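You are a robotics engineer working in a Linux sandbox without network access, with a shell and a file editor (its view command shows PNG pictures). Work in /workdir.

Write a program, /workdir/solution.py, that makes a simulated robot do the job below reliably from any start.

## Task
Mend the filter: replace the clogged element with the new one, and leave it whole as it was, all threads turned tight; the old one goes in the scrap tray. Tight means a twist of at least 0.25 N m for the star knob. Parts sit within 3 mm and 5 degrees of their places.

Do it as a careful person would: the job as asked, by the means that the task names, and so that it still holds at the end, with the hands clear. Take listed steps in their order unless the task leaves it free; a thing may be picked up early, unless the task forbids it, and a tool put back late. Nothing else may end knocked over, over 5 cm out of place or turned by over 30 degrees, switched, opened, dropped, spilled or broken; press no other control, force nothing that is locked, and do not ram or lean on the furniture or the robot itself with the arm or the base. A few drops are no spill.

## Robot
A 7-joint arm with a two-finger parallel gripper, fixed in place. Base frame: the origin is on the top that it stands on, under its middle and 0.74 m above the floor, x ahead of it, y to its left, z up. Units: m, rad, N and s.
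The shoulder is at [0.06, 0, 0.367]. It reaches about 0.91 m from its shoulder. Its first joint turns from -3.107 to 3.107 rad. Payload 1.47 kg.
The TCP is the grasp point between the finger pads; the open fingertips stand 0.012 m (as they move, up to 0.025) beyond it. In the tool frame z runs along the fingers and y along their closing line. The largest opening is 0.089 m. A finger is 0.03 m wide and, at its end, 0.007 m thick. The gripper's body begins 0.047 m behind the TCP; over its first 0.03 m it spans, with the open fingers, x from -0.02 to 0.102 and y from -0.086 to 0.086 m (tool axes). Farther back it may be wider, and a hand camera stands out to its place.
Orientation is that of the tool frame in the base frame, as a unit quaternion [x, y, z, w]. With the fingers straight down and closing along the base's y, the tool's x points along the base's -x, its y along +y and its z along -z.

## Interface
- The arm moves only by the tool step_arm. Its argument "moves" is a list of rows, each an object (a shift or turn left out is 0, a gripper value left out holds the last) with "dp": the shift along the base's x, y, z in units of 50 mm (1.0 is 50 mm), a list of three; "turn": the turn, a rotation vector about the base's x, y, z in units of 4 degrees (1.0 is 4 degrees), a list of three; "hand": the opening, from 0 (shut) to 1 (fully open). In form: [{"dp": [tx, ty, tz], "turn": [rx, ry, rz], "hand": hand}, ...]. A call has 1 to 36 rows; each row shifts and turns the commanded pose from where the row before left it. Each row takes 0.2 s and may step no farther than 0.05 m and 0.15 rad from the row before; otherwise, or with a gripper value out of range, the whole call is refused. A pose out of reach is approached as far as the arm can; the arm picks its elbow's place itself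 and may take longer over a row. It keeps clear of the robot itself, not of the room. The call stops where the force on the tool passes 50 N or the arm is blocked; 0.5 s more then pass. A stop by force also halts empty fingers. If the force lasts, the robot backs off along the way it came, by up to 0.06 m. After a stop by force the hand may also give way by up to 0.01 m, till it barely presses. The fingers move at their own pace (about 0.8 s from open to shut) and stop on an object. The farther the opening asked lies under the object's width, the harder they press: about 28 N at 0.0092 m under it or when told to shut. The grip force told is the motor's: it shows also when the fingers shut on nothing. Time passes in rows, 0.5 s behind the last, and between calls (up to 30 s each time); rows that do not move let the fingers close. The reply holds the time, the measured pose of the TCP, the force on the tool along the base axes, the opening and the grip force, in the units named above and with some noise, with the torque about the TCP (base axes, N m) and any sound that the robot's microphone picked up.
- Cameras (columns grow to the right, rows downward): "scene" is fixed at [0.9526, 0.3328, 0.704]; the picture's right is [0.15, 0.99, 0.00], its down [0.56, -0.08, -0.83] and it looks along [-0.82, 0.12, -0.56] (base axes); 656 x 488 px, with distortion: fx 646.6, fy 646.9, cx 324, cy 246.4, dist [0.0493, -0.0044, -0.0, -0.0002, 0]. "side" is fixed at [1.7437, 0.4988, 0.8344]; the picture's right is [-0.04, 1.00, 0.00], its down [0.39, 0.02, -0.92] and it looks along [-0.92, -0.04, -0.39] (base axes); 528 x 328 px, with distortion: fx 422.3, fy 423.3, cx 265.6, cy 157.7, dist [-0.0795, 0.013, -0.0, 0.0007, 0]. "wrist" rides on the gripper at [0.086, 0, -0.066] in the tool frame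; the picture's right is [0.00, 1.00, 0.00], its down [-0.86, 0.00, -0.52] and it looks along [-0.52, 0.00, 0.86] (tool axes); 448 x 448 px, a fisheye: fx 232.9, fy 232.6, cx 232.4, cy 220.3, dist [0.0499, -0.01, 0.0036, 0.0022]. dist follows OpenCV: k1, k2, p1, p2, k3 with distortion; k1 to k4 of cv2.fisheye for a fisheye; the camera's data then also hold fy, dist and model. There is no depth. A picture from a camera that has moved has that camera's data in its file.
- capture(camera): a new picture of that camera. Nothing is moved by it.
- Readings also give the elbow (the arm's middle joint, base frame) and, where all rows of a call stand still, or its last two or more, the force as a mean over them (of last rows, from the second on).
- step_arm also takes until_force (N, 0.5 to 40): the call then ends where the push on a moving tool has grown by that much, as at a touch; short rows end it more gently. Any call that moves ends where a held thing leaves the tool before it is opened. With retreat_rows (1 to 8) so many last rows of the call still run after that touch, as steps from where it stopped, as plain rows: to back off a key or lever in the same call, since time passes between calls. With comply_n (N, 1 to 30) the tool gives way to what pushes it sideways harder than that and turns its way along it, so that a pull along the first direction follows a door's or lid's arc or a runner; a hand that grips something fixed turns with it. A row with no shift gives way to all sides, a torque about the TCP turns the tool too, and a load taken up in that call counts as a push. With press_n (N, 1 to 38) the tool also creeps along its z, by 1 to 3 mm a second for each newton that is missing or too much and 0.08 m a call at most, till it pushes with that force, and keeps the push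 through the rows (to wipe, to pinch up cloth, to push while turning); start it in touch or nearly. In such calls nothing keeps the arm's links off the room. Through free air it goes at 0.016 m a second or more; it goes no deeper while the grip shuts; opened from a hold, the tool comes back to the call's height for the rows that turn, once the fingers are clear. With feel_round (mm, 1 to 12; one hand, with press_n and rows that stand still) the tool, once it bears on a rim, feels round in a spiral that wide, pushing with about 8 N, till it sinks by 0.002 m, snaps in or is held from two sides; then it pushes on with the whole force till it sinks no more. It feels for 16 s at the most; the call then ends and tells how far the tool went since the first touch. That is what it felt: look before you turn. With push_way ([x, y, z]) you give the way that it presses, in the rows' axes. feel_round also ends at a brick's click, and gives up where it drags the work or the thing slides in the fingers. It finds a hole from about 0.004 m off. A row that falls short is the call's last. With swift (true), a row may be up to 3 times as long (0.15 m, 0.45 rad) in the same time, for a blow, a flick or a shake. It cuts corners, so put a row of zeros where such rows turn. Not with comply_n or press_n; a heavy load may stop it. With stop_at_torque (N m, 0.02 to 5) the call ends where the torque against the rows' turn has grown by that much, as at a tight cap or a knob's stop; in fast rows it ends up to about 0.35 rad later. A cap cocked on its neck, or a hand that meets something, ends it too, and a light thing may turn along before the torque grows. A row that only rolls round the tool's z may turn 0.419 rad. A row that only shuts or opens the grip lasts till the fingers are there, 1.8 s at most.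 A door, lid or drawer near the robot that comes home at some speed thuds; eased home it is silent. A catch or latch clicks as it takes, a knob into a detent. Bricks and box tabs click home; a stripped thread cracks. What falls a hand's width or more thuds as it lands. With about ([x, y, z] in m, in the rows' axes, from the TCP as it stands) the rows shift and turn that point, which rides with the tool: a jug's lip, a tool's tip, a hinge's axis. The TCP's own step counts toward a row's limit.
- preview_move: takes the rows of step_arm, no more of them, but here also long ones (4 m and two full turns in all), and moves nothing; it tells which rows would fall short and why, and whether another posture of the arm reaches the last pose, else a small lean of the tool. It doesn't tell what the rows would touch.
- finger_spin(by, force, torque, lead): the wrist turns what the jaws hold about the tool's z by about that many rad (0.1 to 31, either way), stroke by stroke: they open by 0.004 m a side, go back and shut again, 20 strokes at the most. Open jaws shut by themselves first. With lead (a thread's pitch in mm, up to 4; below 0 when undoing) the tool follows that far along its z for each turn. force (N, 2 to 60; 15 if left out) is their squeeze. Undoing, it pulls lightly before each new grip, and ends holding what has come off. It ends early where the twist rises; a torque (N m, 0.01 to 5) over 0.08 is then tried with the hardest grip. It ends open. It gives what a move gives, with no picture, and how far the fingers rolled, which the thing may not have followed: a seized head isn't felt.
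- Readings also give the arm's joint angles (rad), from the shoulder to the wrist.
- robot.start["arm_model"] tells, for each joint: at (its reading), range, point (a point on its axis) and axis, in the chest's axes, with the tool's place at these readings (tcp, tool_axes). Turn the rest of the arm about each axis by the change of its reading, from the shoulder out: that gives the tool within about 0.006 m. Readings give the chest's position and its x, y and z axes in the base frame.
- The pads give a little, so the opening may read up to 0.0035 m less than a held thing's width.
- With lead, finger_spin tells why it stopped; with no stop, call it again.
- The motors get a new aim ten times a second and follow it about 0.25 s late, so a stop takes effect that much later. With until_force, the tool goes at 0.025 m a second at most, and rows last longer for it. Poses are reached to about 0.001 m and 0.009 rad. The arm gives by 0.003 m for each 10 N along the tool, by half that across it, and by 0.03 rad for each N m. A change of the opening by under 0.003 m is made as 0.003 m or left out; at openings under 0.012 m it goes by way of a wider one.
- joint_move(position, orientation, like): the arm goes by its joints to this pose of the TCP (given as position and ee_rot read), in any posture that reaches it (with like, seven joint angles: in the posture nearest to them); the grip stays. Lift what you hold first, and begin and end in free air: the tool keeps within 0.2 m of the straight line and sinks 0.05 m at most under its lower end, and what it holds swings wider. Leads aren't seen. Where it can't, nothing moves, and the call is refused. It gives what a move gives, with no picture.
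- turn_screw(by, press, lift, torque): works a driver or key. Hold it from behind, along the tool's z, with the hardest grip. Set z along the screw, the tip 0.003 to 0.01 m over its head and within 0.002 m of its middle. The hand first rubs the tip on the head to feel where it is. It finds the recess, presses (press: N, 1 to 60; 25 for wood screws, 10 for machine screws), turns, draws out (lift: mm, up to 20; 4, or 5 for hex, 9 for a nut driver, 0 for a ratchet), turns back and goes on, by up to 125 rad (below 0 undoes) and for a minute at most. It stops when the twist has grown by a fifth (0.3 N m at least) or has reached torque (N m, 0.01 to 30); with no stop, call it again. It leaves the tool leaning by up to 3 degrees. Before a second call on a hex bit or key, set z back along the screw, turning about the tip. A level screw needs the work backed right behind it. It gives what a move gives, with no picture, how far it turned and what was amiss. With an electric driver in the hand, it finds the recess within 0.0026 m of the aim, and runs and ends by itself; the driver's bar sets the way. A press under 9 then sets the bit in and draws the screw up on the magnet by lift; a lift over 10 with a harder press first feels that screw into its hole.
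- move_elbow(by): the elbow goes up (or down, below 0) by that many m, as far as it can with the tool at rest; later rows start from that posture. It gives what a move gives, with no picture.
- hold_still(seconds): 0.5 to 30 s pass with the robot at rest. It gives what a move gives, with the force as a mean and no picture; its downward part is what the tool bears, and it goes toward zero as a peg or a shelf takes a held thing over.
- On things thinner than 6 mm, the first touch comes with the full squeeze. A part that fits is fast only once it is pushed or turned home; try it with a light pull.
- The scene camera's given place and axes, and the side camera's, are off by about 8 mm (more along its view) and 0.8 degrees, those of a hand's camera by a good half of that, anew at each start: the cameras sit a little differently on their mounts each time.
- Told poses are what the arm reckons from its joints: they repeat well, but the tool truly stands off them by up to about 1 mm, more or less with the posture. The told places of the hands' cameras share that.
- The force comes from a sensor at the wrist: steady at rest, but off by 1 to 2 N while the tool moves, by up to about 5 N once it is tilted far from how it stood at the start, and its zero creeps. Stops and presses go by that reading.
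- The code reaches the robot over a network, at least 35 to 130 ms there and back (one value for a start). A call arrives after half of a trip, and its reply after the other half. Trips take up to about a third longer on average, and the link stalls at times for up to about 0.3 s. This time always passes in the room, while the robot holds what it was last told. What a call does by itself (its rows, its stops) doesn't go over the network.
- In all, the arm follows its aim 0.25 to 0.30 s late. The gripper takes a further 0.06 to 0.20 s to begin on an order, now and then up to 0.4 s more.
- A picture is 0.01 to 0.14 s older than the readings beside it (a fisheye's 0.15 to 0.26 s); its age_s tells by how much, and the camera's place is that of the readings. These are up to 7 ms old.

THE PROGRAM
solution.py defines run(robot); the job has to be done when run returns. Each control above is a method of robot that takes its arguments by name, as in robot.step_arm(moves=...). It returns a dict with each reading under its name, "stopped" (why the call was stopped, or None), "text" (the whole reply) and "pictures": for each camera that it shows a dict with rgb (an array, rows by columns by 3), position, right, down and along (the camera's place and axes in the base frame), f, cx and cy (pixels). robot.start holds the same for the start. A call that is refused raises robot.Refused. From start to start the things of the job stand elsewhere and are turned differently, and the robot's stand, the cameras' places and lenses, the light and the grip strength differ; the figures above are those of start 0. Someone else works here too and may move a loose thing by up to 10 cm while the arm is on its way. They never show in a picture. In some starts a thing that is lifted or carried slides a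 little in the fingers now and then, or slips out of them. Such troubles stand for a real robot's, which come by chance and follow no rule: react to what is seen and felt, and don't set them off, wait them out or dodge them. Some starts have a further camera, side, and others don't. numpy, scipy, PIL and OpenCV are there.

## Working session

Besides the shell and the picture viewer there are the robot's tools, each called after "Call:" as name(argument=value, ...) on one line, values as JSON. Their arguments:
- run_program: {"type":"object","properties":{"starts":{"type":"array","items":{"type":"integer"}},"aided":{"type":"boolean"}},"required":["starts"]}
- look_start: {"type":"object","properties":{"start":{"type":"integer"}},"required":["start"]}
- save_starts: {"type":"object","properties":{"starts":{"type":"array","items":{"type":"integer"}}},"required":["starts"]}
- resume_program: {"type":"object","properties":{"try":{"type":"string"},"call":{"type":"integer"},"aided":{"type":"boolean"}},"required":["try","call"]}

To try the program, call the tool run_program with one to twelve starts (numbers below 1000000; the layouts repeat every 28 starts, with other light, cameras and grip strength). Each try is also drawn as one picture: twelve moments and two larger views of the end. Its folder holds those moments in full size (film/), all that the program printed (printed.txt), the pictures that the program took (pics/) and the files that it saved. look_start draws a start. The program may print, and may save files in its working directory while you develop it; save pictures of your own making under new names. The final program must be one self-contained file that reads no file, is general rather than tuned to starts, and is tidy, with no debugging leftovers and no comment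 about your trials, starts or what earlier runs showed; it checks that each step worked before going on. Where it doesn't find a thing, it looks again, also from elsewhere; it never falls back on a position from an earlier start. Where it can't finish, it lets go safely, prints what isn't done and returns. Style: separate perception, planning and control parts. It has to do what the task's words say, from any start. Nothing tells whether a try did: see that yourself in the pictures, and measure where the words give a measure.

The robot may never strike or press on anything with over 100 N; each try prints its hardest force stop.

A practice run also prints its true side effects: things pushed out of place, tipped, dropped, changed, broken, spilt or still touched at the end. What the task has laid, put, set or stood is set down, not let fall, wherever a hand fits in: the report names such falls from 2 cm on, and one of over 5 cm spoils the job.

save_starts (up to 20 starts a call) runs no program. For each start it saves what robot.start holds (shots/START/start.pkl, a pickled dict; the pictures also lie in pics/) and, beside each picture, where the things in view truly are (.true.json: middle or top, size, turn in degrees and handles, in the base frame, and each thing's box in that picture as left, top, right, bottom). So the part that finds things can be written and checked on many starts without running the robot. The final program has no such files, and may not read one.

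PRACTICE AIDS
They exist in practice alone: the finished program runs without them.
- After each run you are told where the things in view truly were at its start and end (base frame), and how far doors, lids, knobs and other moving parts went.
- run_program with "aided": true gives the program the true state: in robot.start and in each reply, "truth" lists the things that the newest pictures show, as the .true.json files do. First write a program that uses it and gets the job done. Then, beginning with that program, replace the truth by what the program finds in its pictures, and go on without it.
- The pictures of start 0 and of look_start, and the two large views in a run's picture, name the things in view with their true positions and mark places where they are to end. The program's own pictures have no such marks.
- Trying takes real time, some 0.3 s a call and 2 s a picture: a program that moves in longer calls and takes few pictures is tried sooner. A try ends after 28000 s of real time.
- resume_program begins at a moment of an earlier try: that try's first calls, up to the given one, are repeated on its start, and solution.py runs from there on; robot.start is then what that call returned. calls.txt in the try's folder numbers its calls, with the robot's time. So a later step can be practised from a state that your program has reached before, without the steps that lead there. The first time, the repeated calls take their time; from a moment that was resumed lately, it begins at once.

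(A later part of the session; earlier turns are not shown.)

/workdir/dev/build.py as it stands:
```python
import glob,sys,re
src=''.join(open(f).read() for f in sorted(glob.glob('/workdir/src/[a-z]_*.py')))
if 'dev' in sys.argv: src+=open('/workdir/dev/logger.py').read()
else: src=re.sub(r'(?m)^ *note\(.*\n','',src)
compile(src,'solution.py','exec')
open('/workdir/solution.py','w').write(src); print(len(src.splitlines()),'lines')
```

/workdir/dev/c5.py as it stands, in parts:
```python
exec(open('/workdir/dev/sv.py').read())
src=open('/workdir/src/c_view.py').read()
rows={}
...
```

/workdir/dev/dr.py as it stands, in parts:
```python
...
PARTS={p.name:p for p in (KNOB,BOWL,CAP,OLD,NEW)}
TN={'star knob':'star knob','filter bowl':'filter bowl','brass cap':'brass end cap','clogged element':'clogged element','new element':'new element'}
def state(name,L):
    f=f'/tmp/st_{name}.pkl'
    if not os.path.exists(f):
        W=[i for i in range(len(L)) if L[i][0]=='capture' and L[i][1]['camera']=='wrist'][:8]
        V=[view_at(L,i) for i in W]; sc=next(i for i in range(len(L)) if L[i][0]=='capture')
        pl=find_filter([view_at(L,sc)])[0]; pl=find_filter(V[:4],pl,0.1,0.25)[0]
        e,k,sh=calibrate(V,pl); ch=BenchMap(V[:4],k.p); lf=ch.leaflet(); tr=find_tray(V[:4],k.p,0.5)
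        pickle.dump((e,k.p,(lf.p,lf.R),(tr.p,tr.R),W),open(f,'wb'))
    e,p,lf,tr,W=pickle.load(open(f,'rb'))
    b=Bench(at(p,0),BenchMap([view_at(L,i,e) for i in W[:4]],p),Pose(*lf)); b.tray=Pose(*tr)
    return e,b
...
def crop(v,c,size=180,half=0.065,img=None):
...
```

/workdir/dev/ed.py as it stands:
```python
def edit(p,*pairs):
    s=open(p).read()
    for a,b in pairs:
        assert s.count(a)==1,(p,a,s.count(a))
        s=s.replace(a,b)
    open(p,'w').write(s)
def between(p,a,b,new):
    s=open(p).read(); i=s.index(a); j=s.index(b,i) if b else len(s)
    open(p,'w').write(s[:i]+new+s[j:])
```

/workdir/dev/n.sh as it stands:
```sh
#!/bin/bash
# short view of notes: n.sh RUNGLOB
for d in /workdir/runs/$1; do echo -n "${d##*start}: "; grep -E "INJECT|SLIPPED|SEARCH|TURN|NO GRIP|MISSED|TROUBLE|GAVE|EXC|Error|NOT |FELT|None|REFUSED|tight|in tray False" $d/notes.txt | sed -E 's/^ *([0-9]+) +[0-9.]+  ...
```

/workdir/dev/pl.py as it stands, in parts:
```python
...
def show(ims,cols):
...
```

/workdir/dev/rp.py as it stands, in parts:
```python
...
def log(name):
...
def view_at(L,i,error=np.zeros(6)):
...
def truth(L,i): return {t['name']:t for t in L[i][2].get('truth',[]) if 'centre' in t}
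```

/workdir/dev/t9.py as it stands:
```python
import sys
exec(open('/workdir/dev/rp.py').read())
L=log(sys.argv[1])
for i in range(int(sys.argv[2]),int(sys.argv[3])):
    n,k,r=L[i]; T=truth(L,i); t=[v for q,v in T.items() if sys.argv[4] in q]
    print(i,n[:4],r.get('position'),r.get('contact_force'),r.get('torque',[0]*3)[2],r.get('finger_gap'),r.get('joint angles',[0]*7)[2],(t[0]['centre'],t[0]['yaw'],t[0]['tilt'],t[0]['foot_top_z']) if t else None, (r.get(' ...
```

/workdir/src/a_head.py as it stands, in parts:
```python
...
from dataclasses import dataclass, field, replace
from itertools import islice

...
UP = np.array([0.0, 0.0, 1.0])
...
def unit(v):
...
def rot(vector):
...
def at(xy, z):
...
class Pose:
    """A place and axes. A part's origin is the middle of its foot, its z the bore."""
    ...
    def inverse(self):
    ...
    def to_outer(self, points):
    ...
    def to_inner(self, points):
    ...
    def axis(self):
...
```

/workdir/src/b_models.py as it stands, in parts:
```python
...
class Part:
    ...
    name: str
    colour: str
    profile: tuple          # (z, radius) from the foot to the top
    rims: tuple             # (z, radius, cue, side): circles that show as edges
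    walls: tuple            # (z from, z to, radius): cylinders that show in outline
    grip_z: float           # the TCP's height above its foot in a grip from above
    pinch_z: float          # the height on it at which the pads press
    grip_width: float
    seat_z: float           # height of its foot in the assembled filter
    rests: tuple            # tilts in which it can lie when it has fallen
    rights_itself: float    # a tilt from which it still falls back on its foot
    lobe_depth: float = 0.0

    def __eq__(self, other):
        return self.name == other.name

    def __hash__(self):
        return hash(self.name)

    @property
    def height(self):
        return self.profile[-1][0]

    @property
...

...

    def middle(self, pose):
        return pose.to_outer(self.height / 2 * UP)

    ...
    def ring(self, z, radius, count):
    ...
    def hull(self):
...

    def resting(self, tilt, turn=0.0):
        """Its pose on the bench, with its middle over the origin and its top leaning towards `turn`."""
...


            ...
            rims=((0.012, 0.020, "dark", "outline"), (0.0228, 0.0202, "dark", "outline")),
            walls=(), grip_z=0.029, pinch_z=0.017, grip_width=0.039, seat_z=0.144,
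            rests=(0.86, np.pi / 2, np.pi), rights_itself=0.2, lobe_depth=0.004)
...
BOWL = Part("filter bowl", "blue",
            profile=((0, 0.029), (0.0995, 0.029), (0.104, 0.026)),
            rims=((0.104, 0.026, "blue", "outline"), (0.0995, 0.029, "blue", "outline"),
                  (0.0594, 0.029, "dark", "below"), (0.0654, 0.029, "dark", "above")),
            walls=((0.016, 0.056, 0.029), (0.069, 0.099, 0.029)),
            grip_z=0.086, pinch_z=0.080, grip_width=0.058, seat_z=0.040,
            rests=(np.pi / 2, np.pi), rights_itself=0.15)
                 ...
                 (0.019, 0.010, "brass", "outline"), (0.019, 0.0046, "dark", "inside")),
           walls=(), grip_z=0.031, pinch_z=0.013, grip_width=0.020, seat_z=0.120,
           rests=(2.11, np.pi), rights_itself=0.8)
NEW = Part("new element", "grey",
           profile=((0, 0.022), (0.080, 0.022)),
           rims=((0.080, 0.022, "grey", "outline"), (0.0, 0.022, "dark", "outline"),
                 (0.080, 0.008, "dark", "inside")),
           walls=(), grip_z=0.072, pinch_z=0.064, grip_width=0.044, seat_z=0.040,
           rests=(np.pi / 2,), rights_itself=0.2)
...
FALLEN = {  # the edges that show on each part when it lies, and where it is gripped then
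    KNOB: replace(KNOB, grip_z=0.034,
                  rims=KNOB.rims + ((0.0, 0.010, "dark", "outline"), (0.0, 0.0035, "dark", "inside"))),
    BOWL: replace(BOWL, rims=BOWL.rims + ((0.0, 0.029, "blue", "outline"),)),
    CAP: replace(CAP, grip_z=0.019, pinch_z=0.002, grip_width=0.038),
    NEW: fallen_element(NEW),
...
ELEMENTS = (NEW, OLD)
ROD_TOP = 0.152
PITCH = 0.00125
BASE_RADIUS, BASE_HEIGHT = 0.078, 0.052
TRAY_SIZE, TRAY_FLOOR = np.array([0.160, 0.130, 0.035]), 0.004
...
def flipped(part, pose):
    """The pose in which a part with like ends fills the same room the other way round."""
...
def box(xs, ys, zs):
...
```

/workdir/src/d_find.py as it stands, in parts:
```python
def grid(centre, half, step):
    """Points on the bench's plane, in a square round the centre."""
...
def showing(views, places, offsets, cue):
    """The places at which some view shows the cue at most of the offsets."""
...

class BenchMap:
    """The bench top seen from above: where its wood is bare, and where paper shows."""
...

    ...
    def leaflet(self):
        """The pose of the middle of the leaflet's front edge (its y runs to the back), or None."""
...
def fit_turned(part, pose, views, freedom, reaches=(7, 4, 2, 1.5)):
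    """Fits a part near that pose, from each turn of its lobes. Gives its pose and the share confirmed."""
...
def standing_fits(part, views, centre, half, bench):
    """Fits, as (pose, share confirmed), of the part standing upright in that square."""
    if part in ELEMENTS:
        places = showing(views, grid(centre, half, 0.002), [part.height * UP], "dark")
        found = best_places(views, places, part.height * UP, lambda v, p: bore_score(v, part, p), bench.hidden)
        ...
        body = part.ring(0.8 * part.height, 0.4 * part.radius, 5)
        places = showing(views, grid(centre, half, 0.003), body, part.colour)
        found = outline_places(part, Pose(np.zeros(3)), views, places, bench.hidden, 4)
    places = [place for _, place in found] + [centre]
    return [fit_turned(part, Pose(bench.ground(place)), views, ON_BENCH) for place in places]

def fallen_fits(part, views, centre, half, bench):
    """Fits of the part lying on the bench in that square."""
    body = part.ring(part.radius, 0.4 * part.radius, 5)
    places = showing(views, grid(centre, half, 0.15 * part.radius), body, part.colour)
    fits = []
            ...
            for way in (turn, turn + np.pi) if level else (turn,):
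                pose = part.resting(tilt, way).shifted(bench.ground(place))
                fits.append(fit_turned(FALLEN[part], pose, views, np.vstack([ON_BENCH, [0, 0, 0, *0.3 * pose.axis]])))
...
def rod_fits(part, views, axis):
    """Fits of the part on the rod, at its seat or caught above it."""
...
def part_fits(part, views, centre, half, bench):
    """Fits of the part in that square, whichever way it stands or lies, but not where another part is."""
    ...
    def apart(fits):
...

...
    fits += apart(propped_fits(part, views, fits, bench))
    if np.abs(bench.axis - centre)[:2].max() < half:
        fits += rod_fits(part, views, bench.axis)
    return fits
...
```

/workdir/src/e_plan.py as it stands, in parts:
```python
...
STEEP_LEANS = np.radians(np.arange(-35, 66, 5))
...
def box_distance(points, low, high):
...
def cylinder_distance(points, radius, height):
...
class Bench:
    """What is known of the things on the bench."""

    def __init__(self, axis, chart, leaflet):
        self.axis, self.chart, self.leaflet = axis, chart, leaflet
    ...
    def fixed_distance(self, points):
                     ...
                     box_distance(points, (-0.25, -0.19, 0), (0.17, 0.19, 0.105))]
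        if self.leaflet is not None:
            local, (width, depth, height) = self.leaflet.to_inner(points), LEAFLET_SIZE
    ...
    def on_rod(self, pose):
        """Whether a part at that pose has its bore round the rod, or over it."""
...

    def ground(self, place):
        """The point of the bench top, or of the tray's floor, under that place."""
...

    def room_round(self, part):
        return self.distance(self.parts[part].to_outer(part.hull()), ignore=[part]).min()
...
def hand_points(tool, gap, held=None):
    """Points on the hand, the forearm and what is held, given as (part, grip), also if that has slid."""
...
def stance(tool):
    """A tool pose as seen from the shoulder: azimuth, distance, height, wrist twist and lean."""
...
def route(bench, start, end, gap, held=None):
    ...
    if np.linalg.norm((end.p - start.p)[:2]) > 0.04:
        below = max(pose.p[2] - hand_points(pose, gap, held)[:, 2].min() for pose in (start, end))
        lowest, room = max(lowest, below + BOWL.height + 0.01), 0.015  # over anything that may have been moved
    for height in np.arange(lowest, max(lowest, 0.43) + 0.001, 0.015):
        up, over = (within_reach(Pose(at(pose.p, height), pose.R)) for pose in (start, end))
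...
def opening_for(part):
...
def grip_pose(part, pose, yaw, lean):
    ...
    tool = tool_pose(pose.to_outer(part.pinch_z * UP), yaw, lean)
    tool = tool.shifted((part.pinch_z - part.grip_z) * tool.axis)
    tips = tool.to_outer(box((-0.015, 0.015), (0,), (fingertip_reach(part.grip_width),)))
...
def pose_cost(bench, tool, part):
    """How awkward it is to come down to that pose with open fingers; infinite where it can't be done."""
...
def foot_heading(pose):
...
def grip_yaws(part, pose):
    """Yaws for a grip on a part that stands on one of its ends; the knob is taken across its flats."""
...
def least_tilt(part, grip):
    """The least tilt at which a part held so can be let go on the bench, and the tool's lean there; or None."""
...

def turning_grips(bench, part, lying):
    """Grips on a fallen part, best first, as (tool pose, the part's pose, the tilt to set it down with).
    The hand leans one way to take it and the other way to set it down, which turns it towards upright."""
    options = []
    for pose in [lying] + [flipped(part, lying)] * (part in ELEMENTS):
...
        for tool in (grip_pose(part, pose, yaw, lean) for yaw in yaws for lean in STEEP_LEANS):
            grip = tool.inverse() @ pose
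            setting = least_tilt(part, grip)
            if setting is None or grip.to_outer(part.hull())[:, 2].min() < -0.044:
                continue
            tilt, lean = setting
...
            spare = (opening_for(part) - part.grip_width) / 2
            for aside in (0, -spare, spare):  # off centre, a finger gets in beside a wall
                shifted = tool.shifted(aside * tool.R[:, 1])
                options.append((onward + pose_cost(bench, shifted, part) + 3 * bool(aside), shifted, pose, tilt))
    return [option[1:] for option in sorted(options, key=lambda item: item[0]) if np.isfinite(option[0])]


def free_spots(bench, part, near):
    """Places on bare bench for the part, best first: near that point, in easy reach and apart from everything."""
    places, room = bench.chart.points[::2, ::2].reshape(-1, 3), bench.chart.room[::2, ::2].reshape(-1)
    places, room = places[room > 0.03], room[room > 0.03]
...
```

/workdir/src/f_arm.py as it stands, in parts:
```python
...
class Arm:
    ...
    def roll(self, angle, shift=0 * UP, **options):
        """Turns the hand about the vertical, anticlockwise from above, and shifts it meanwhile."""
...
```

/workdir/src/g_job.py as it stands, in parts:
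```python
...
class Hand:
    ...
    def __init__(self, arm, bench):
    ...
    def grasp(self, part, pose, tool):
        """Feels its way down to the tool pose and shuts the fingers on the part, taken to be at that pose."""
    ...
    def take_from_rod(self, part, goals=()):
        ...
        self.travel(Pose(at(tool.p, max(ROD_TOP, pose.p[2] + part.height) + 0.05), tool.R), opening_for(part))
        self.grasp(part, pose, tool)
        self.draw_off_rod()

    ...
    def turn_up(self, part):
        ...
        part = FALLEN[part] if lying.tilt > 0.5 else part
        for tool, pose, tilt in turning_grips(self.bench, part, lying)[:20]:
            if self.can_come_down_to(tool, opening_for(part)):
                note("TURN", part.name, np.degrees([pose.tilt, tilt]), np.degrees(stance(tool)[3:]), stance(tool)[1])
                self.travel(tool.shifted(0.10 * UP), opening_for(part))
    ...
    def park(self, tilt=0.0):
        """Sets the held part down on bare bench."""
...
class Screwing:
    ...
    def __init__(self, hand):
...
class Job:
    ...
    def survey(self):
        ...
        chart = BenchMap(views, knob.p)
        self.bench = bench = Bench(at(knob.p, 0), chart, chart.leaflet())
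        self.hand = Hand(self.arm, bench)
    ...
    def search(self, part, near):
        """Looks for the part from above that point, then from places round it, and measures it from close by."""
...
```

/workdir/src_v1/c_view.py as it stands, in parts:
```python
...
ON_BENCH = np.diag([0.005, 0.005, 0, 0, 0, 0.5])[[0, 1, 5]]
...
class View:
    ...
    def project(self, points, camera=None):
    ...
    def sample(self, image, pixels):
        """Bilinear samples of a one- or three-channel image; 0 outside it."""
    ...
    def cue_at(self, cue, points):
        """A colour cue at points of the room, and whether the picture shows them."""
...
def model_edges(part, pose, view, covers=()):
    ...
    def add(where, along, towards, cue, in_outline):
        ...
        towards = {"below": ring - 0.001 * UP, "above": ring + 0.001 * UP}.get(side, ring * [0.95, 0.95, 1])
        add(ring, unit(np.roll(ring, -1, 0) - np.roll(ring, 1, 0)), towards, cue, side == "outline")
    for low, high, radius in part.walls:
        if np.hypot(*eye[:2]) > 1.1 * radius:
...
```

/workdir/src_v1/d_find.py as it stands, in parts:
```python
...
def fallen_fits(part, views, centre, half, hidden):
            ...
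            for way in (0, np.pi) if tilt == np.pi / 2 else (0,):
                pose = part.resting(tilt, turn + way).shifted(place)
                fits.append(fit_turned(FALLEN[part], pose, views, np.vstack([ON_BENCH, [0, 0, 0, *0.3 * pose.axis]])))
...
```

```bash
cd /workdir && python3 dev/build.py; dev/n.sh '028*'
```

```text
1577 lines
140: 74 INJECT knob travel 11 21|77 SLIPPED knob [0.3244 0.4305 0.2486]|96 SEARCH knob t180|97 TURN knob [180 90] t0|119 SEARCH knob t89|120 TURN knob [89.74 0] t0|141 SEARCH knob t0|147 INJECT bowl travel 7 9|150 SLIPPED bowl [0.4372 0.4515 0.2153]|159 SEARCH bowl t88|160 TURN bowl [88.96 0] t0|181 SEARCH bowl None None|201 SEARCH bowl t180|201 TROUBLE the hand finds no way to pick up the fallen bowl|211 SEARCH bowl t180|211 TROUBLE the hand finds no way to pick up the fallen bowl|221 SEARCH bowl t180|221 TROUBLE the hand finds no way to pick up the fallen bowl|221 GAVE UP the hand finds no way to pick up the fallen bowl|
141: 84 INJECT bowl draw 9 32|87 SLIPPED bowl [0.2302 -0.5491 0.2102]|96 SEARCH bowl t0|183 INJECT bowl travel 4 11|186 SLIPPED bowl [0.1053 -0.4810 0.3247]|195 SEARCH bowl t90|195 TROUBLE the hand finds no way to pick up the fallen bowl|205 SEARCH bowl t88|205 TROUBLE the hand finds no way to pick up the fallen bowl|215 SEARCH bowl t88|215 TROUBLE the hand finds no way to pick up the fallen bowl|215 GAVE UP the hand finds no way to pick up the fallen bowl|
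142: 74 INJECT knob travel 18 22|77 SLIPPED knob [0.0203 -0.5297 0.2197]|86 SEARCH knob t88|87 TURN knob [88.60 11.46] t0|107 SEARCH knob t0|160 INJECT new travel 0 10|163 SLIPPED new [0.3119 -0.6030 0.1826]|172 SEARCH new t0|197 INJECT cap travel 10 13|200 SLIPPED cap [0.1807 -0.6002 0.2442]|219 SEARCH cap t120|220 TURN cap [120.89 120.89] t0|240 SEARCH cap t119|241 TURN cap [119.16 45.84] t0|261 SEARCH cap t0|286 INJECT bowl travel 7 12|289 SLIPPED bowl [0.2421 -0.5735 0.3259]|298 SEARCH bowl t0|366 tight True |
143: 86 INJECT bowl travel 2 9|89 SLIPPED bowl [0.6004 0.1815 0.3259]|98 SEARCH bowl None None|108 SEARCH bowl None None|118 SEARCH bowl t90|118 TROUBLE the hand finds no way to pick up the fallen bowl|128 SEARCH bowl t89|128 TROUBLE the hand finds no way to pick up the fallen bowl|138 SEARCH bowl t89|138 TROUBLE the hand finds no way to pick up the fallen bowl|138 GAVE UP the hand finds no way to pick up the fallen bowl|
144: 86 INJECT bowl travel 6 10|89 SLIPPED bowl [0.0911 -0.4203 0.2885]|98 SEARCH bowl t90|99 TURN bowl [90.11 0] t0|120 SEARCH bowl t0|124 INJECT cap draw 9 10|127 SLIPPED cap [0.2307 -0.5997 0.2302]|136 SEARCH cap t1|211 INJECT bowl travel 8 12|214 SLIPPED bowl [0.2025 -0.5732 0.3259]|223 SEARCH bowl None None|233 SEARCH bowl None None|243 SEARCH bowl None None|253 SEARCH bowl None None|253 GAVE UP the bowl was not found|
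145: 74 INJECT knob travel 2 23|77 SLIPPED knob [0.4446 -0.2871 0.2502]|96 SEARCH knob t49|97 TURN knob [49.33 0] t0|118 SEARCH knob t0|124 INJECT bowl travel 1 9|127 SLIPPED bowl [0.3945 -0.3094 0.3285]|136 SEARCH bowl t2|154 INJECT cap travel 2 8|157 SLIPPED cap [0.5412 -0.2442 0.2456]|176 SEARCH cap t0|221 INJECT new travel 2 11|224 SLIPPED new [0.5906 -0.3382 0.2638]|233 SEARCH new t0|292 INJECT knob travel 21 25|295 SLIPPED knob [0.4458 -0.2705 0.2497]|315 SEARCH knob t49|316 TURN knob [49.20 0] t0|336 SEARCH knob t0|340 look knob None [-0.9837 000]|349 SEARCH knob t0|362 NOT CAUGHT|408 tight True |
146: 72 INJECT knob draw 2 4|75 SLIPPED knob [0.2257 0.4808 0.2344]|85 SEARCH knob t0|155 look new None [30 0]|164 SEARCH new t0|189 INJECT cap travel 2 11|192 SLIPPED cap [0.0760 0.5435 0.2076]|201 SEARCH cap t0|212 FELT [-0.06 1.92 -0.83] None|245 INJECT knob travel 18 24|248 SLIPPED knob [0.2467 0.4573 0.2495]|267 SEARCH knob t180|268 TURN knob [180 90] t0|288 SEARCH knob t90|289 TURN knob [90.12 11.46] t0|310 SEARCH knob t0|361 tight True |
147: 74 INJECT knob travel 2 22|77 SLIPPED knob [0.5299 -0.3174 0.2495]|86 SEARCH knob None None|96 SEARCH knob None None|106 SEARCH knob None None|116 SEARCH knob None None|116 GAVE UP the knob was not found|
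```

```bash
cd /workdir && python3 dev/t9.py 028_start140 150 182 bowl | awk 'NR==1||NR>8' | cut -c1-150 | sed -n '1,16p'; cat > dev/t10.py <<'E'
exec(open('/workdir/dev/dr.py').read())
ims=[]
for name,ns,c in (('028_start140',(159,),None),('028_start140',(181,),None),('028_start141',(195,),None)):
    L=log(name); e,b=state(name,L); n=ns[0]
    V=[view_at(L,i,e) for i in range(n-6,n+1,2)]
    t=truth(L,n)['filter bowl']; print(t)
    F=sorted(part_fits(BOWL,V,np.array(t['centre']),0.1,b),key=lambda f:-f[1])
    print([('%.2f'%s,int(np.degrees(p.tilt)),int(np.degrees(foot_heading(p))),(p.p*1e3).round()) for p,s in F[:5]])
    ims+=[crop(v,t['centre'],240,0.12)[0] for v in V]
show(ims,4)
E
python3 dev/t10.py
```

```text
150 step [0.4372, 0.4515, 0.2153] [0.1, 0.2, -0.1] 0.0 0.0 -0.367 ([0.451, 0.387, 0.029], 18.0, 90, [-0.005, 0.063]) 
158 step [0.4369, 0.4519, 0.3298] [0.2, 0.2, -0.2] 0.0 0.0889 -0.058 ([0.451, 0.387, 0.029], 18.0, 90, [-0.005, 0.063]) 
159 capt None None 0 None 0 ([0.451, 0.387, 0.029], 18.0, 90, [-0.005, 0.063]) 
160 prev None None 0 None 0 ([0.451, 0.387, 0.029], 18.0, 90, [-0.005, 0.063]) 
161 step [0.4604, 0.3569, 0.1328] [0.3, -1.5, -0.1] -0.02 0.0861 -0.084 ([0.451, 0.387, 0.029], 18.0, 90, [-0.005, 0.063]) 
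162 step [0.4605, 0.3571, 0.0329] [0.2, -1.6, 0.0] -0.04 0.0861 -0.049 ([0.451, 0.387, 0.029], 18.0, 90, [-0.005, 0.063]) 
163 step [0.4606, 0.3569, 0.0332] [-0.3, -2.0, 1.1] 0.0 0.0567 -0.049 ([0.451, 0.387, 0.028], 18.0, 90, [-0.006, 0.063]) 
164 prev None None 0 None 0 ([0.451, 0.387, 0.028], 18.0, 90, [-0.006, 0.063]) 
165 step [0.4412, 0.4517, 0.1843] [-0.9, -1.2, -0.6] -0.14 0.0567 -0.243 ([0.437, 0.452, 0.152], -88.0, 1, [0.099, 0.205]) 
166 step [0.4411, 0.4517, 0.1838] [-1.0, -1.2, -0.7] -0.14 0.0567 -0.243 ([0.437, 0.452, 0.151], -88.0, 1, [0.099, 0.204]) 
167 capt None None 0 None 0 ([0.437, 0.452, 0.151], -88.0, 1, [0.099, 0.204]) 
168 step [0.4409, 0.4513, 0.1288] [-0.9, -1.4, -0.9] -0.15 0.0567 -0.278 ([0.437, 0.452, 0.096], -89.0, 1, [0.044, 0.149]) 
169 step [0.4406, 0.4517, 0.0914] [-0.8, -1.2, -0.7] -0.13 0.0567 -0.262 ([0.437, 0.452, 0.059], -89.0, 1, [0.007, 0.112]) 
170 step [0.441, 0.452, 0.0849] [-0.7, -1.4, 1.1] -0.13 0.0567 -0.258 ([0.437, 0.452, 0.052], -89.0, 1, [0.0, 0.105]) stopped in row 10: t
171 step [0.441, 0.452, 0.0849] [-0.8, -1.2, 1.0] -0.13 0.0864 -0.258 ([0.438, 0.452, 0.052], -89.0, 0, [0.0, 0.104]) 
172 step [0.4408, 0.4511, 0.1492] [-0.9, -1.3, 0.8] -0.15 0.0864 -0.257 ([0.438, 0.452, 0.052], -89.0, 0, [0.0, 0.104]) 
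{'name': 'filter bowl', 'centre': [0.451, 0.387, 0.029], 'size': [0.058, 0.058, 0.104], 'yaw': 18.0, 'tilt': 90, 'foot_top_z': [-0.005, 0.063]}
[('0.90', 88, 107, array([435., 437.,  28.])), ('0.89', 88, 107, array([436., 437.,  27.])), ('0.89', 88, 107, array([436., 437.,  27.])), ('0.58', 89, -72, array([467., 339.,  28.])), ('0.56', 88, -72, array([467., 339.,  27.]))]
{'name': 'filter bowl', 'centre': [0.438, 0.452, 0.052], 'size': [0.058, 0.058, 0.104], 'yaw': -89.0, 'tilt': 0, 'foot_top_z': [0.0, 0.104]}
[('0.55', 0, -180, array([437., 453.,   0.])), ('0.54', 0, -180, array([437., 453.,   0.])), ('0.54', 0, -180, array([437., 453.,   0.])), ('0.54', 180, -179, array([437., 452., 104.])), ('0.54', 0, -180, array([437., 453.,   0.]))]
{'name': 'filter bowl', 'centre': [0.097, -0.524, 0.029], 'size': [0.058, 0.058, 0.104], 'yaw': -165.0, 'tilt': 90, 'foot_top_z': [-0.009, 0.067]}
[('0.89', 90, 105, array([  83., -473.,   29.])), ('0.88', 89, 104, array([  84., -473.,   29.])), ('0.56', 87, -75, array([ 110., -572.,   25.])), ('0.54', 85, -75, array([ 110., -572.,   23.])), ('0.42', 90, 108, array([  83., -473.,   30.]))]
```

View /workdir/v.png

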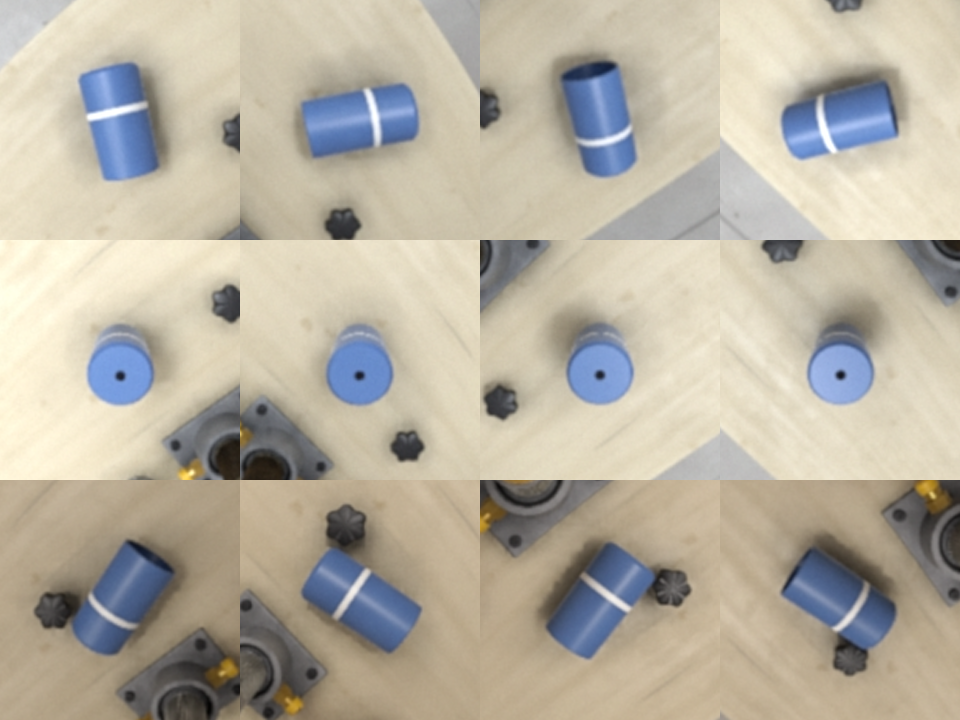

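```bash
cd /workdir && cat > dev/nat.py <<'E'
# natural slips: time and way since the grip
import sys,os
exec(open('/workdir/dev/rp.py').read())
for d in sorted(sum((glob.glob('/workdir/runs/'+p) for p in sys.argv[1:]),[])):
    if not os.path.exists(d+'/log.pkl'): continue
    L=log(os.path.basename(d))
    if not L or not isinstance(L[0],tuple): continue
    grip=None
    for i,(n,k,r) in enumerate(L):
        if isinstance(r,str) or 'position' not in r: continue
        if n=='step_arm' and len(k['moves'])==1 and k['moves'][0].get('hand')==0 and r['finger_gap']>0.01: grip=r
        if 'left the tool' in (r.get('stopped') or '') and grip:
            print(os.path.basename(d),i,'gap',grip['finger_gap'],'z0 %.3f'%grip['position'][2],'dt %.1f'%(r['time']-grip['time']),'way',((np.array(r['position'])-grip['position'])*1e3).round(),r['stopped'][:17],len(k['moves']),'until_force' in k)
E
python3 dev/nat.py '01[2-9]*' '02*'
```

```text
022_start106 95 gap 0.0196 z0 0.151 dt 4.5 way [-141. -100.   -8.] stopped in row 7: 9 False
022_start88 245 gap 0.0427 z0 0.072 dt 2.1 way [ 45. -28. 172.] stopped in row 7: 12 False
023_start114 83 gap 0.0568 z0 0.126 dt 3.5 way [ 0.  0. 65.] stopped in row 14 26 True
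023_start118 154 gap 0.058 z0 0.086 dt 1.7 way [ -3.   5. 169.] stopped in row 5: 11 False
023_start120 83 gap 0.0581 z0 0.126 dt 2.9 way [ 0.  0. 52.] stopped in row 11 26 True
```

```bash
cd /workdir && cat > dev/t10.py <<'E'
exec(open('/workdir/dev/dr.py').read())
ims=[]
for name in ('028_start143','028_start146'):
    L=log(name); e,b=state(name,L); yaw=np.radians(truth(L,3)['filter bowl']['yaw']); print(yaw)
    W=[i for i in range(len(L)) if L[i][0]=='capture' and L[i][1]['camera']=='wrist'][4:8]
    for i,z in zip(W,(.012,.012,.03,.03)):
        v=view_at(L,i,e); g=grid((0,0),0.1,0.2/279)@rot(yaw*UP).T+b.axis+z*UP
        im=v.sample(v.rgb,v.project(g)).astype(np.uint8)[::-1,::-1].copy()
        for k in range(0,280,28): im[k,::3]=(0,255,0); im[::3,k]=(0,255,0)
        ims.append(im)
v=view_at(L,1); ims+=[crop(v,b.axis+.04*UP,280,0.3)[0]]
L=log('028_start141'); e,b=state('028_start141',L)
for i in (189,191,193): ims.append(crop(view_at(L,i,e),b.axis+.03*UP,280,0.1)[0])
show(ims,4)
E
python3 dev/t10.py
```

```text
0.0
0.7853981633974483
```

View /workdir/v.png

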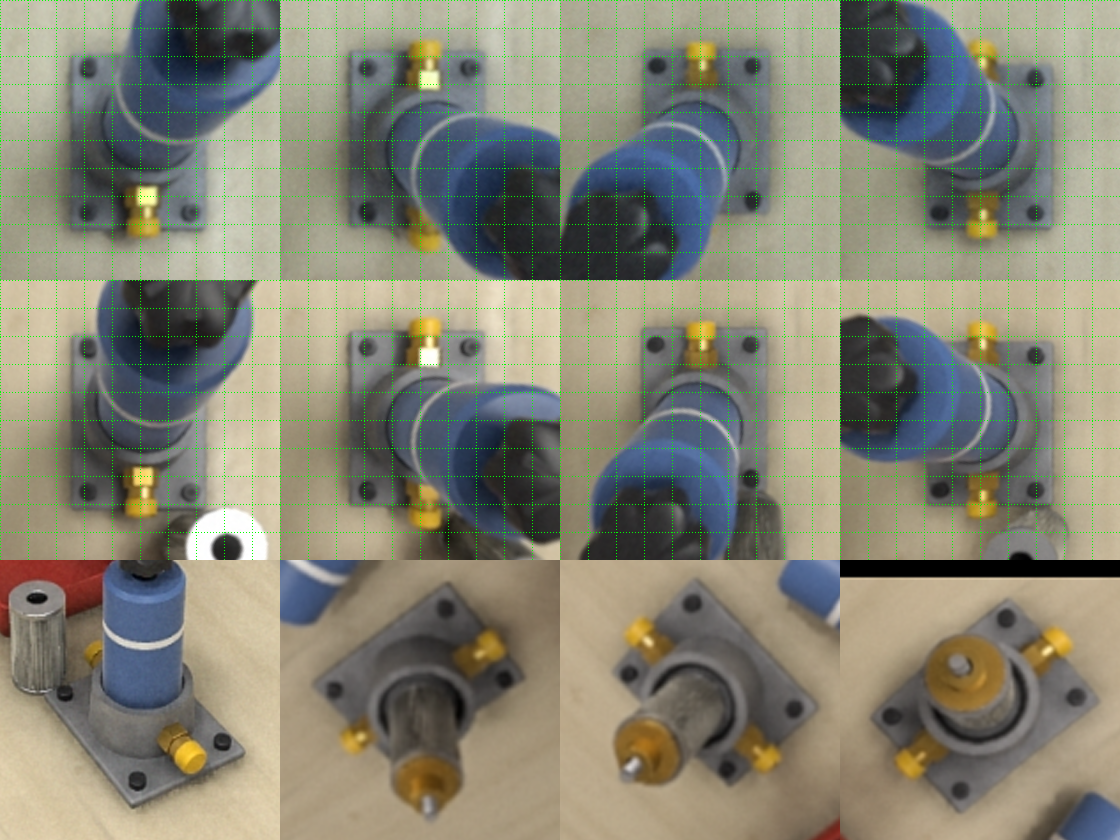

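```bash
cd /workdir && python3 - <<'E'
exec(open('/workdir/dev/ed.py').read())
p='src/b_models.py'
between(p,'    @property\n    def slide','    def middle','')
edit(p,("    seat_z: float  ","    slide: float            # how far it can slide down in the fingers and still be held\n    seat_z: float  "),
("grip_width=0.039, seat_z","grip_width=0.039, slide=0.015, seat_z"),("grip_width=0.058, seat_z","grip_width=0.058, slide=0.032, seat_z"),
("grip_width=0.020, seat_z","grip_width=0.020, slide=0.010, seat_z"),("grip_width=0.044, seat_z","grip_width=0.044, slide=0.026, seat_z"),
('''(0.0654, 0.029, "dark", "above")),''','''(0.0654, 0.029, "dark", "above"),
                  (0.104, 0.0045, "dark", "inside")),'''),
("    lobe_depth: float = 0.0\n","    lobe_depth: float = 0.0\n    grazing: float = 0.0    # sine of the flattest sight at which marks on its wall are sought\n"),
('replace(BOWL, rims=BOWL.rims + ((0.0, 0.029, "blue", "outline"),))','replace(BOWL, grazing=0.4, rims=BOWL.rims + ((0.0, 0.029, "blue", "outline"),))'),
("BASE_RADIUS, BASE_HEIGHT = 0.078, 0.052","BASE_RADIUS, BASE_HEIGHT = 0.038, 0.052\nPLATE, PORTS = np.array([0.063, 0.048, 0.008]), np.array([0.072, 0.012, 0.038])  # half length, half width, height"),
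('''    def resting(''','''    def gripped_at(self, pinch_z):
        return replace(self, pinch_z=pinch_z, grip_z=pinch_z + self.grip_z - self.pinch_z)

    def resting('''))
p='src/c_view.py'
edit(p,('''        add(ring, unit(np.roll(ring, -1, 0) - np.roll(ring, 1, 0)), towards, cue, side == "outline")
''','''        along = unit(np.roll(ring, -1, 0) - np.roll(ring, 1, 0))
        facing = (unit(eye - ring) * np.cross(along, UP)).sum(1) >= (part.grazing if side in ("below", "above") else -2)
        add(ring[facing], along[facing], towards[facing], cue, side == "outline")
'''))
p='src/d_find.py'
edit(p,('''class BenchMap:''','''def find_base(views, axis):
    """The pose of the filter's base; its x runs through the two brass ports."""
    ports = box((-0.064, -0.054, 0.054, 0.064), (-0.005, 0.005), (0.032,))
    poses = [Pose(axis, rot(turn * UP)) for turn in np.radians(np.arange(0, 180, 2))]
    scores = [sum(view.cue_at("brass", pose.to_outer(ports))[0].sum() for view in views) for pose in poses]
    return poses[ndimage.gaussian_filter1d(scores, 2, mode="wrap").argmax()]


class BenchMap:'''),
("showing(views, grid(centre, half, 0.002), [part","showing(views, bench.ground(grid(centre, half, 0.002), part), [part"),
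("showing(views, grid(centre, half, 0.003), body","showing(views, bench.ground(grid(centre, half, 0.003), part), body"),
("showing(views, grid(centre, half, 0.15 * part.radius), body","showing(views, bench.ground(grid(centre, half, 0.15 * part.radius), part), body"),
('''    places = [place for _, place in found] + [centre]
    return [fit_turned(part, Pose(bench.ground(place)), views, ON_BENCH) for place in places]''','''    places = [place for _, place in found] + [bench.ground(centre, part)]
    return [fit_turned(part, Pose(place), views, ON_BENCH) for place in places]'''),
(".shifted(bench.ground(place))",".shifted(place)"),
('''    fits = apart(standing_fits(part, views, centre, half, bench) + fallen_fits(part, views, centre, half, bench))''',
'''    upright = part if part in ELEMENTS else FALLEN[part]
    fits = apart(standing_fits(upright, views, centre, half, bench) + fallen_fits(part, views, centre, half, bench))'''),
("fits += rod_fits(part, views, bench.axis)","fits += rod_fits(replace(part, grazing=upright.grazing), views, bench.axis)"),
("Fits of the part lying on the bench in that square.","Fits of the part lying in that square."))
p='src/e_plan.py'
between(p,'    def __init__(self, axis','        if self.leaflet is not None','''    def __init__(self, base, chart, leaflet):
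        self.base, self.chart, self.leaflet = base, chart, leaflet
        self.axis = base.p      # the foot of the rod's axis
        self.tray = None
        self.parts = {}
        self.failed_grips = []  # tool poses from which a part could not be seen or taken

    def fixed_distance(self, points):
        """The distance from each point to the filter's base and rod, the robot's stand and the leaflet."""
        local = self.base.to_inner(points)
        distances = [box_distance(local, -size * [1, 1, 0], size) for size in (PLATE + 0.004 * UP, PORTS)]
        distances += [cylinder_distance(local, BASE_RADIUS, BASE_HEIGHT), cylinder_distance(local, 0.004, ROD_TOP),
                      box_distance(points, (-0.25, -0.19, 0), (0.17, 0.19, 0.105))]
''')
between(p,'    def ground(','    def room_round','''    def over_tray(self, places):
        return (np.abs(self.tray.to_inner(places)[..., :2]) < TRAY_SIZE[:2] / 2).all(-1)

    def ground(self, places, part):
        """The points under those places on which the part would rest: on the bench,
        the tray's floor, the filter's plate or what is on the rod."""
        local = self.base.to_inner(places)
        heights = PLATE[2] * (np.abs(local[..., :2]) < PLATE[:2]).all(-1)
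        if self.tray is not None:
            heights = heights + TRAY_FLOOR * self.over_tray(places)
        for other, pose in self.parts.items():
            if other != part and self.on_rod(pose):
                over = np.hypot(local[..., 0], local[..., 1]) < other.radius
                heights = np.maximum(heights, over * (pose.p[2] + other.height))
        return places * [1, 1, 0] + heights[..., None] * UP

    def in_tray(self, part):
        middle = part.middle(self.parts[part])
        return bool(self.over_tray(middle) and middle[2] < part.height / 2 + 0.012)

    def stands(self, part):
        """Whether the part stands upright on the bench or in the tray."""
        pose = self.parts[part]
        return pose.tilt < 0.1 and pose.p[2] < TRAY_FLOOR + 0.002

''')
between(p,'def turning_grips','def free_spots','''def turning_grips(bench, part, lying):
    """Grips on a fallen part, best first, as (tool pose, the part as gripped, its pose, the tilt to set it down with).
    The hand leans one way to take it and the other way to set it down, which turns it towards upright."""
    pinches = np.linspace(part.pinch_z, part.height - part.pinch_z, 5) if part.height > 0.05 else [part.pinch_z]
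    spare = (opening_for(part) - part.grip_width) / 2
    options = []
    for pose, pinch in product([lying] + [flipped(part, lying)] * (part in ELEMENTS), pinches):
        gripped = part.gripped_at(pinch)
        yaws = grip_yaws(part, pose) if abs(pose.axis[2]) > 0.97 else foot_heading(pose) + np.array([0, np.pi])
        for tool in (grip_pose(gripped, pose, yaw, lean) for yaw in yaws for lean in STEEP_LEANS):
            grip = tool.inverse() @ pose
            setting = grip.to_outer(part.hull())[:, 2].min() > -0.044 and least_tilt(part, grip)
            if setting:
                tilt, lean = setting
                onward = 12 * tilt + 4 * abs(lean) + stance(tool)[4] ** 2 + lean ** 2
                for aside in (0, -spare, spare):  # off centre, a finger gets in beside a wall
                    shifted = tool.shifted(aside * tool.R[:, 1])
                    cost = onward + pose_cost(bench, shifted, part) + 3 * bool(aside)
                    options.append((cost, shifted, gripped, pose, tilt))
    return [option[1:] for option in sorted(options, key=lambda item: item[0]) if np.isfinite(option[0])]


''')
edit(p,("    tool = tool.shifted((part.pinch_z - part.grip_z) * tool.axis)","    tool = tool.shifted((part.pinch_z - part.grip_z) * tool.axis)"),
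("""        below = max(pose.p[2] - hand_points(pose, gap, held)[:, 2].min() for pose in (start, end))
        lowest, room = max(lowest, below + BOWL.height + 0.01), 0.015  # over anything that may have been moved""",
"""        below = max(pose.p[2] - hand_points(pose, gap, held)[:, 2].min() for pose in (start, end))
        tallest = NEW.height if held and held[0] == BOWL else BOWL.height
        lowest, room = max(lowest, below + tallest + 0.006), 0.012  # over anything that may have been moved"""),
("max(lowest, 0.43) + 0.001, 0.015)","max(lowest, 0.43) + 0.001, 0.008)"))
edit('src/a_head.py',("import islice","import islice, product"))
p='src/g_job.py'
edit(p,("for tool, pose, tilt in turning_grips","for tool, gripped, pose, tilt in turning_grips"),
('''                self.grasp(part, pose, tool)
                return self.park(tilt)''','''                self.grasp(gripped, pose, tool)
                return self.park(tilt)'''),
("Bench(at(knob.p, 0), chart","Bench(find_base(views, at(knob.p, 0)), chart"),
("np.degrees(stance(tool)[3:]), stance(tool)[1])","np.degrees(stance(tool)[3:]), 'r%.2f pinch %.3f' % (stance(tool)[1], gripped.pinch_z))"))
edit('dev/dr.py',("b=Bench(at(p,0),BenchMap([view_at(L,i,e) for i in W[:4]],p),Pose(*lf))","V=[view_at(L,i,e) for i in W[:4]]; b=Bench(find_base(V,at(p,0)),BenchMap(V,p),Pose(*lf))"))
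E
cat > dev/rs.py <<'E'
# re-do the searches of a run offline: rs.py RUN CALL...   (CALL = number of a SEARCH note)
exec(open('/workdir/dev/dr.py').read())
def tpose(part,t):
    c=np.array(t['centre'])
    return Pose(c-part.height/2*UP) if t['tilt']<10 else part.resting(np.radians(t['tilt']),np.radians(t['yaw']+90)).shifted(at(c,0))
def setup(name,n):
    L=log(name); e,b=state(name,L); N=open(f'/workdir/runs/{name}/notes.txt').read()
    part=PARTS[re.search(r'(?m)^ *%d +\S+ SEARCH (\w+ \w+)'%n,N).group(1)]
    T={}
    for i in range(n+1): T.update(truth(L,i))
    b.parts={q:tpose(q,T[TN[q.name]]) for q in PARTS.values() if TN[q.name] in T}
    return L,b,part,[view_at(L,i,e) for i in range(n-6,n+1,2)],np.array(L[n-1][2]['position']),T
if __name__=='__main__' and len(sys.argv)>1 and sys.argv[0].endswith('rs.py'):
  for arg in sys.argv[1:]:
    name,n=arg.split(':'); name=os.path.basename(glob.glob('/workdir/runs/'+name)[0])
    L,b,part,V,place,T=setup(name,int(n)); t=T[TN[part.name]]; t0=time.time()
    F=sorted(part_fits(part,V,place,0.3,b),key=lambda f:-f[1]); seen=[]
    for p,s in F:
        if all(np.linalg.norm(p.p-q.p)>0.008 or p.axis@q.axis<0.9 for q,_ in seen): seen.append((p,s))
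    print(arg,part.name,'true t%d'%t['tilt'],t['centre'],'base %.0f'%np.degrees(b.base.yaw),*['| %.2f t%d %s'%(s,np.degrees(p.tilt),((part.middle(p)-t['centre'])*1e3).round().astype(int)) for p,s in seen[:3]],'%.0fs'%(time.time()-t0))
    pose=b.parts[part]=F[0][0]
    if not b.on_rod(pose) and not b.stands(part):
        t0=time.time(); G=turning_grips(b,FALLEN[part] if pose.tilt>.5 else part,pose)
        print('   grips',len(G),*[(np.degrees(stance(g[0])[3:]).round(),round(g[1].pinch_z,3),round(np.degrees(g[3]))) for g in G[:2]],'%.1fs'%(time.time()-t0))
E
OMP_NUM_THREADS=1 python3 dev/rs.py 028*140:181 028*140:201 028*141:195 028*141:96 028*147:86 028*145:136 028*142:298 028*144:136 028*146:85 028*142:209 028*145:86 2>&1 | sed 's/np.float64//g;s/array//g'
```

```text
028*140:181 filter bowl true t0 [0.438, 0.452, 0.052] base 44 | 0.84 t0 [-1  0  0] | 0.71 t180 [-1  1  0] | 0.15 t2 [-140  100   46] 3s
028*140:201 filter bowl true t0 [0.438, 0.452, 0.052] base 44 | 0.84 t0 [-1  0  0] | 0.71 t180 [-1  0  0] | 0.17 t7 [-137   99   44] 3s
028*141:195 filter bowl true t90 [0.097, -0.524, 0.029] base 90 | 0.91 t90 [0 1 0] | 0.56 t86 [-1  2 -1] | 0.26 t180 [-6 25 23] 4s
   grips 146 (([-11., -15.]), (0.052), 0) (([-11., -20.]), (0.052), 0) 0.2s
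028*141:96 filter bowl true t0 [0.231, -0.55, 0.092] base 90 | 0.71 t0 [ 0  1 -1] | 0.33 t0 [  0   1 -32] | 0.32 t1 [ 0  1 27] 3s
028*147:86 star knob true t0 [0.536, -0.31, 0.156] base 136 | 0.81 t0 [ 1 -1  0] | 0.43 t49 [-1  2  4] | 0.43 t49 [3 2 4] 8s
   grips 557 (([9., 0.]), 0.017, 0) (([-21.,   0.]), 0.017, 0) 0.5s
028*145:136 filter bowl true t6 [0.445, -0.262, 0.104] base 134 | 0.82 t2 [-2 -3  1] | 0.31 t1 [-2 -4 34] | 0.26 t180 [-2 -5 88] 4s
028*142:298 filter bowl true t0 [0.274, -0.557, 0.052] base 90 | 0.90 t0 [2 0 0] | 0.76 t180 [ 2 -1  0] | 0.26 t3 [-90 -41  36] 3s
028*144:136 brass cap true t0 [0.231, -0.6, 0.13] base 90 | 0.76 t172 [  2  -1 -14] | 0.69 t1 [ 1 -1  0] | 0.40 t124 [1 0 3] 3s
   grips 348 (([-45., -20.]), 0.002, 121) (([-59., -25.]), 0.002, 121) 1.1s
028*146:85 star knob true t0 [0.226, 0.481, 0.164] base 44 | 0.84 t0 [0 1 0] | 0.37 t48 [-6  2 -4] | 0.36 t49 [-4  6 -4] 7s
Traceback (most recent call last):
  File "/workdir/dev/rs.py", line 16, in <module>
    L,b,part,V,place,T=setup(name,int(n)); t=T[TN[part.name]]; t0=time.time()
                       ~~~~~^^^^^^^^^^^^^
  File "/workdir/dev/rs.py", line 8, in setup
    part=PARTS[re.search(r'(?m)^ *%d +\S+ SEARCH (\w+ \w+)'%n,N).group(1)]
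               ^^^^^^^^^^^^^^^^^^^^^^^^^^^^^^^^^^^^^^^^^^^^^^^^^^^^^^^
AttributeError: 'NoneType' object has no attribute 'group'
```

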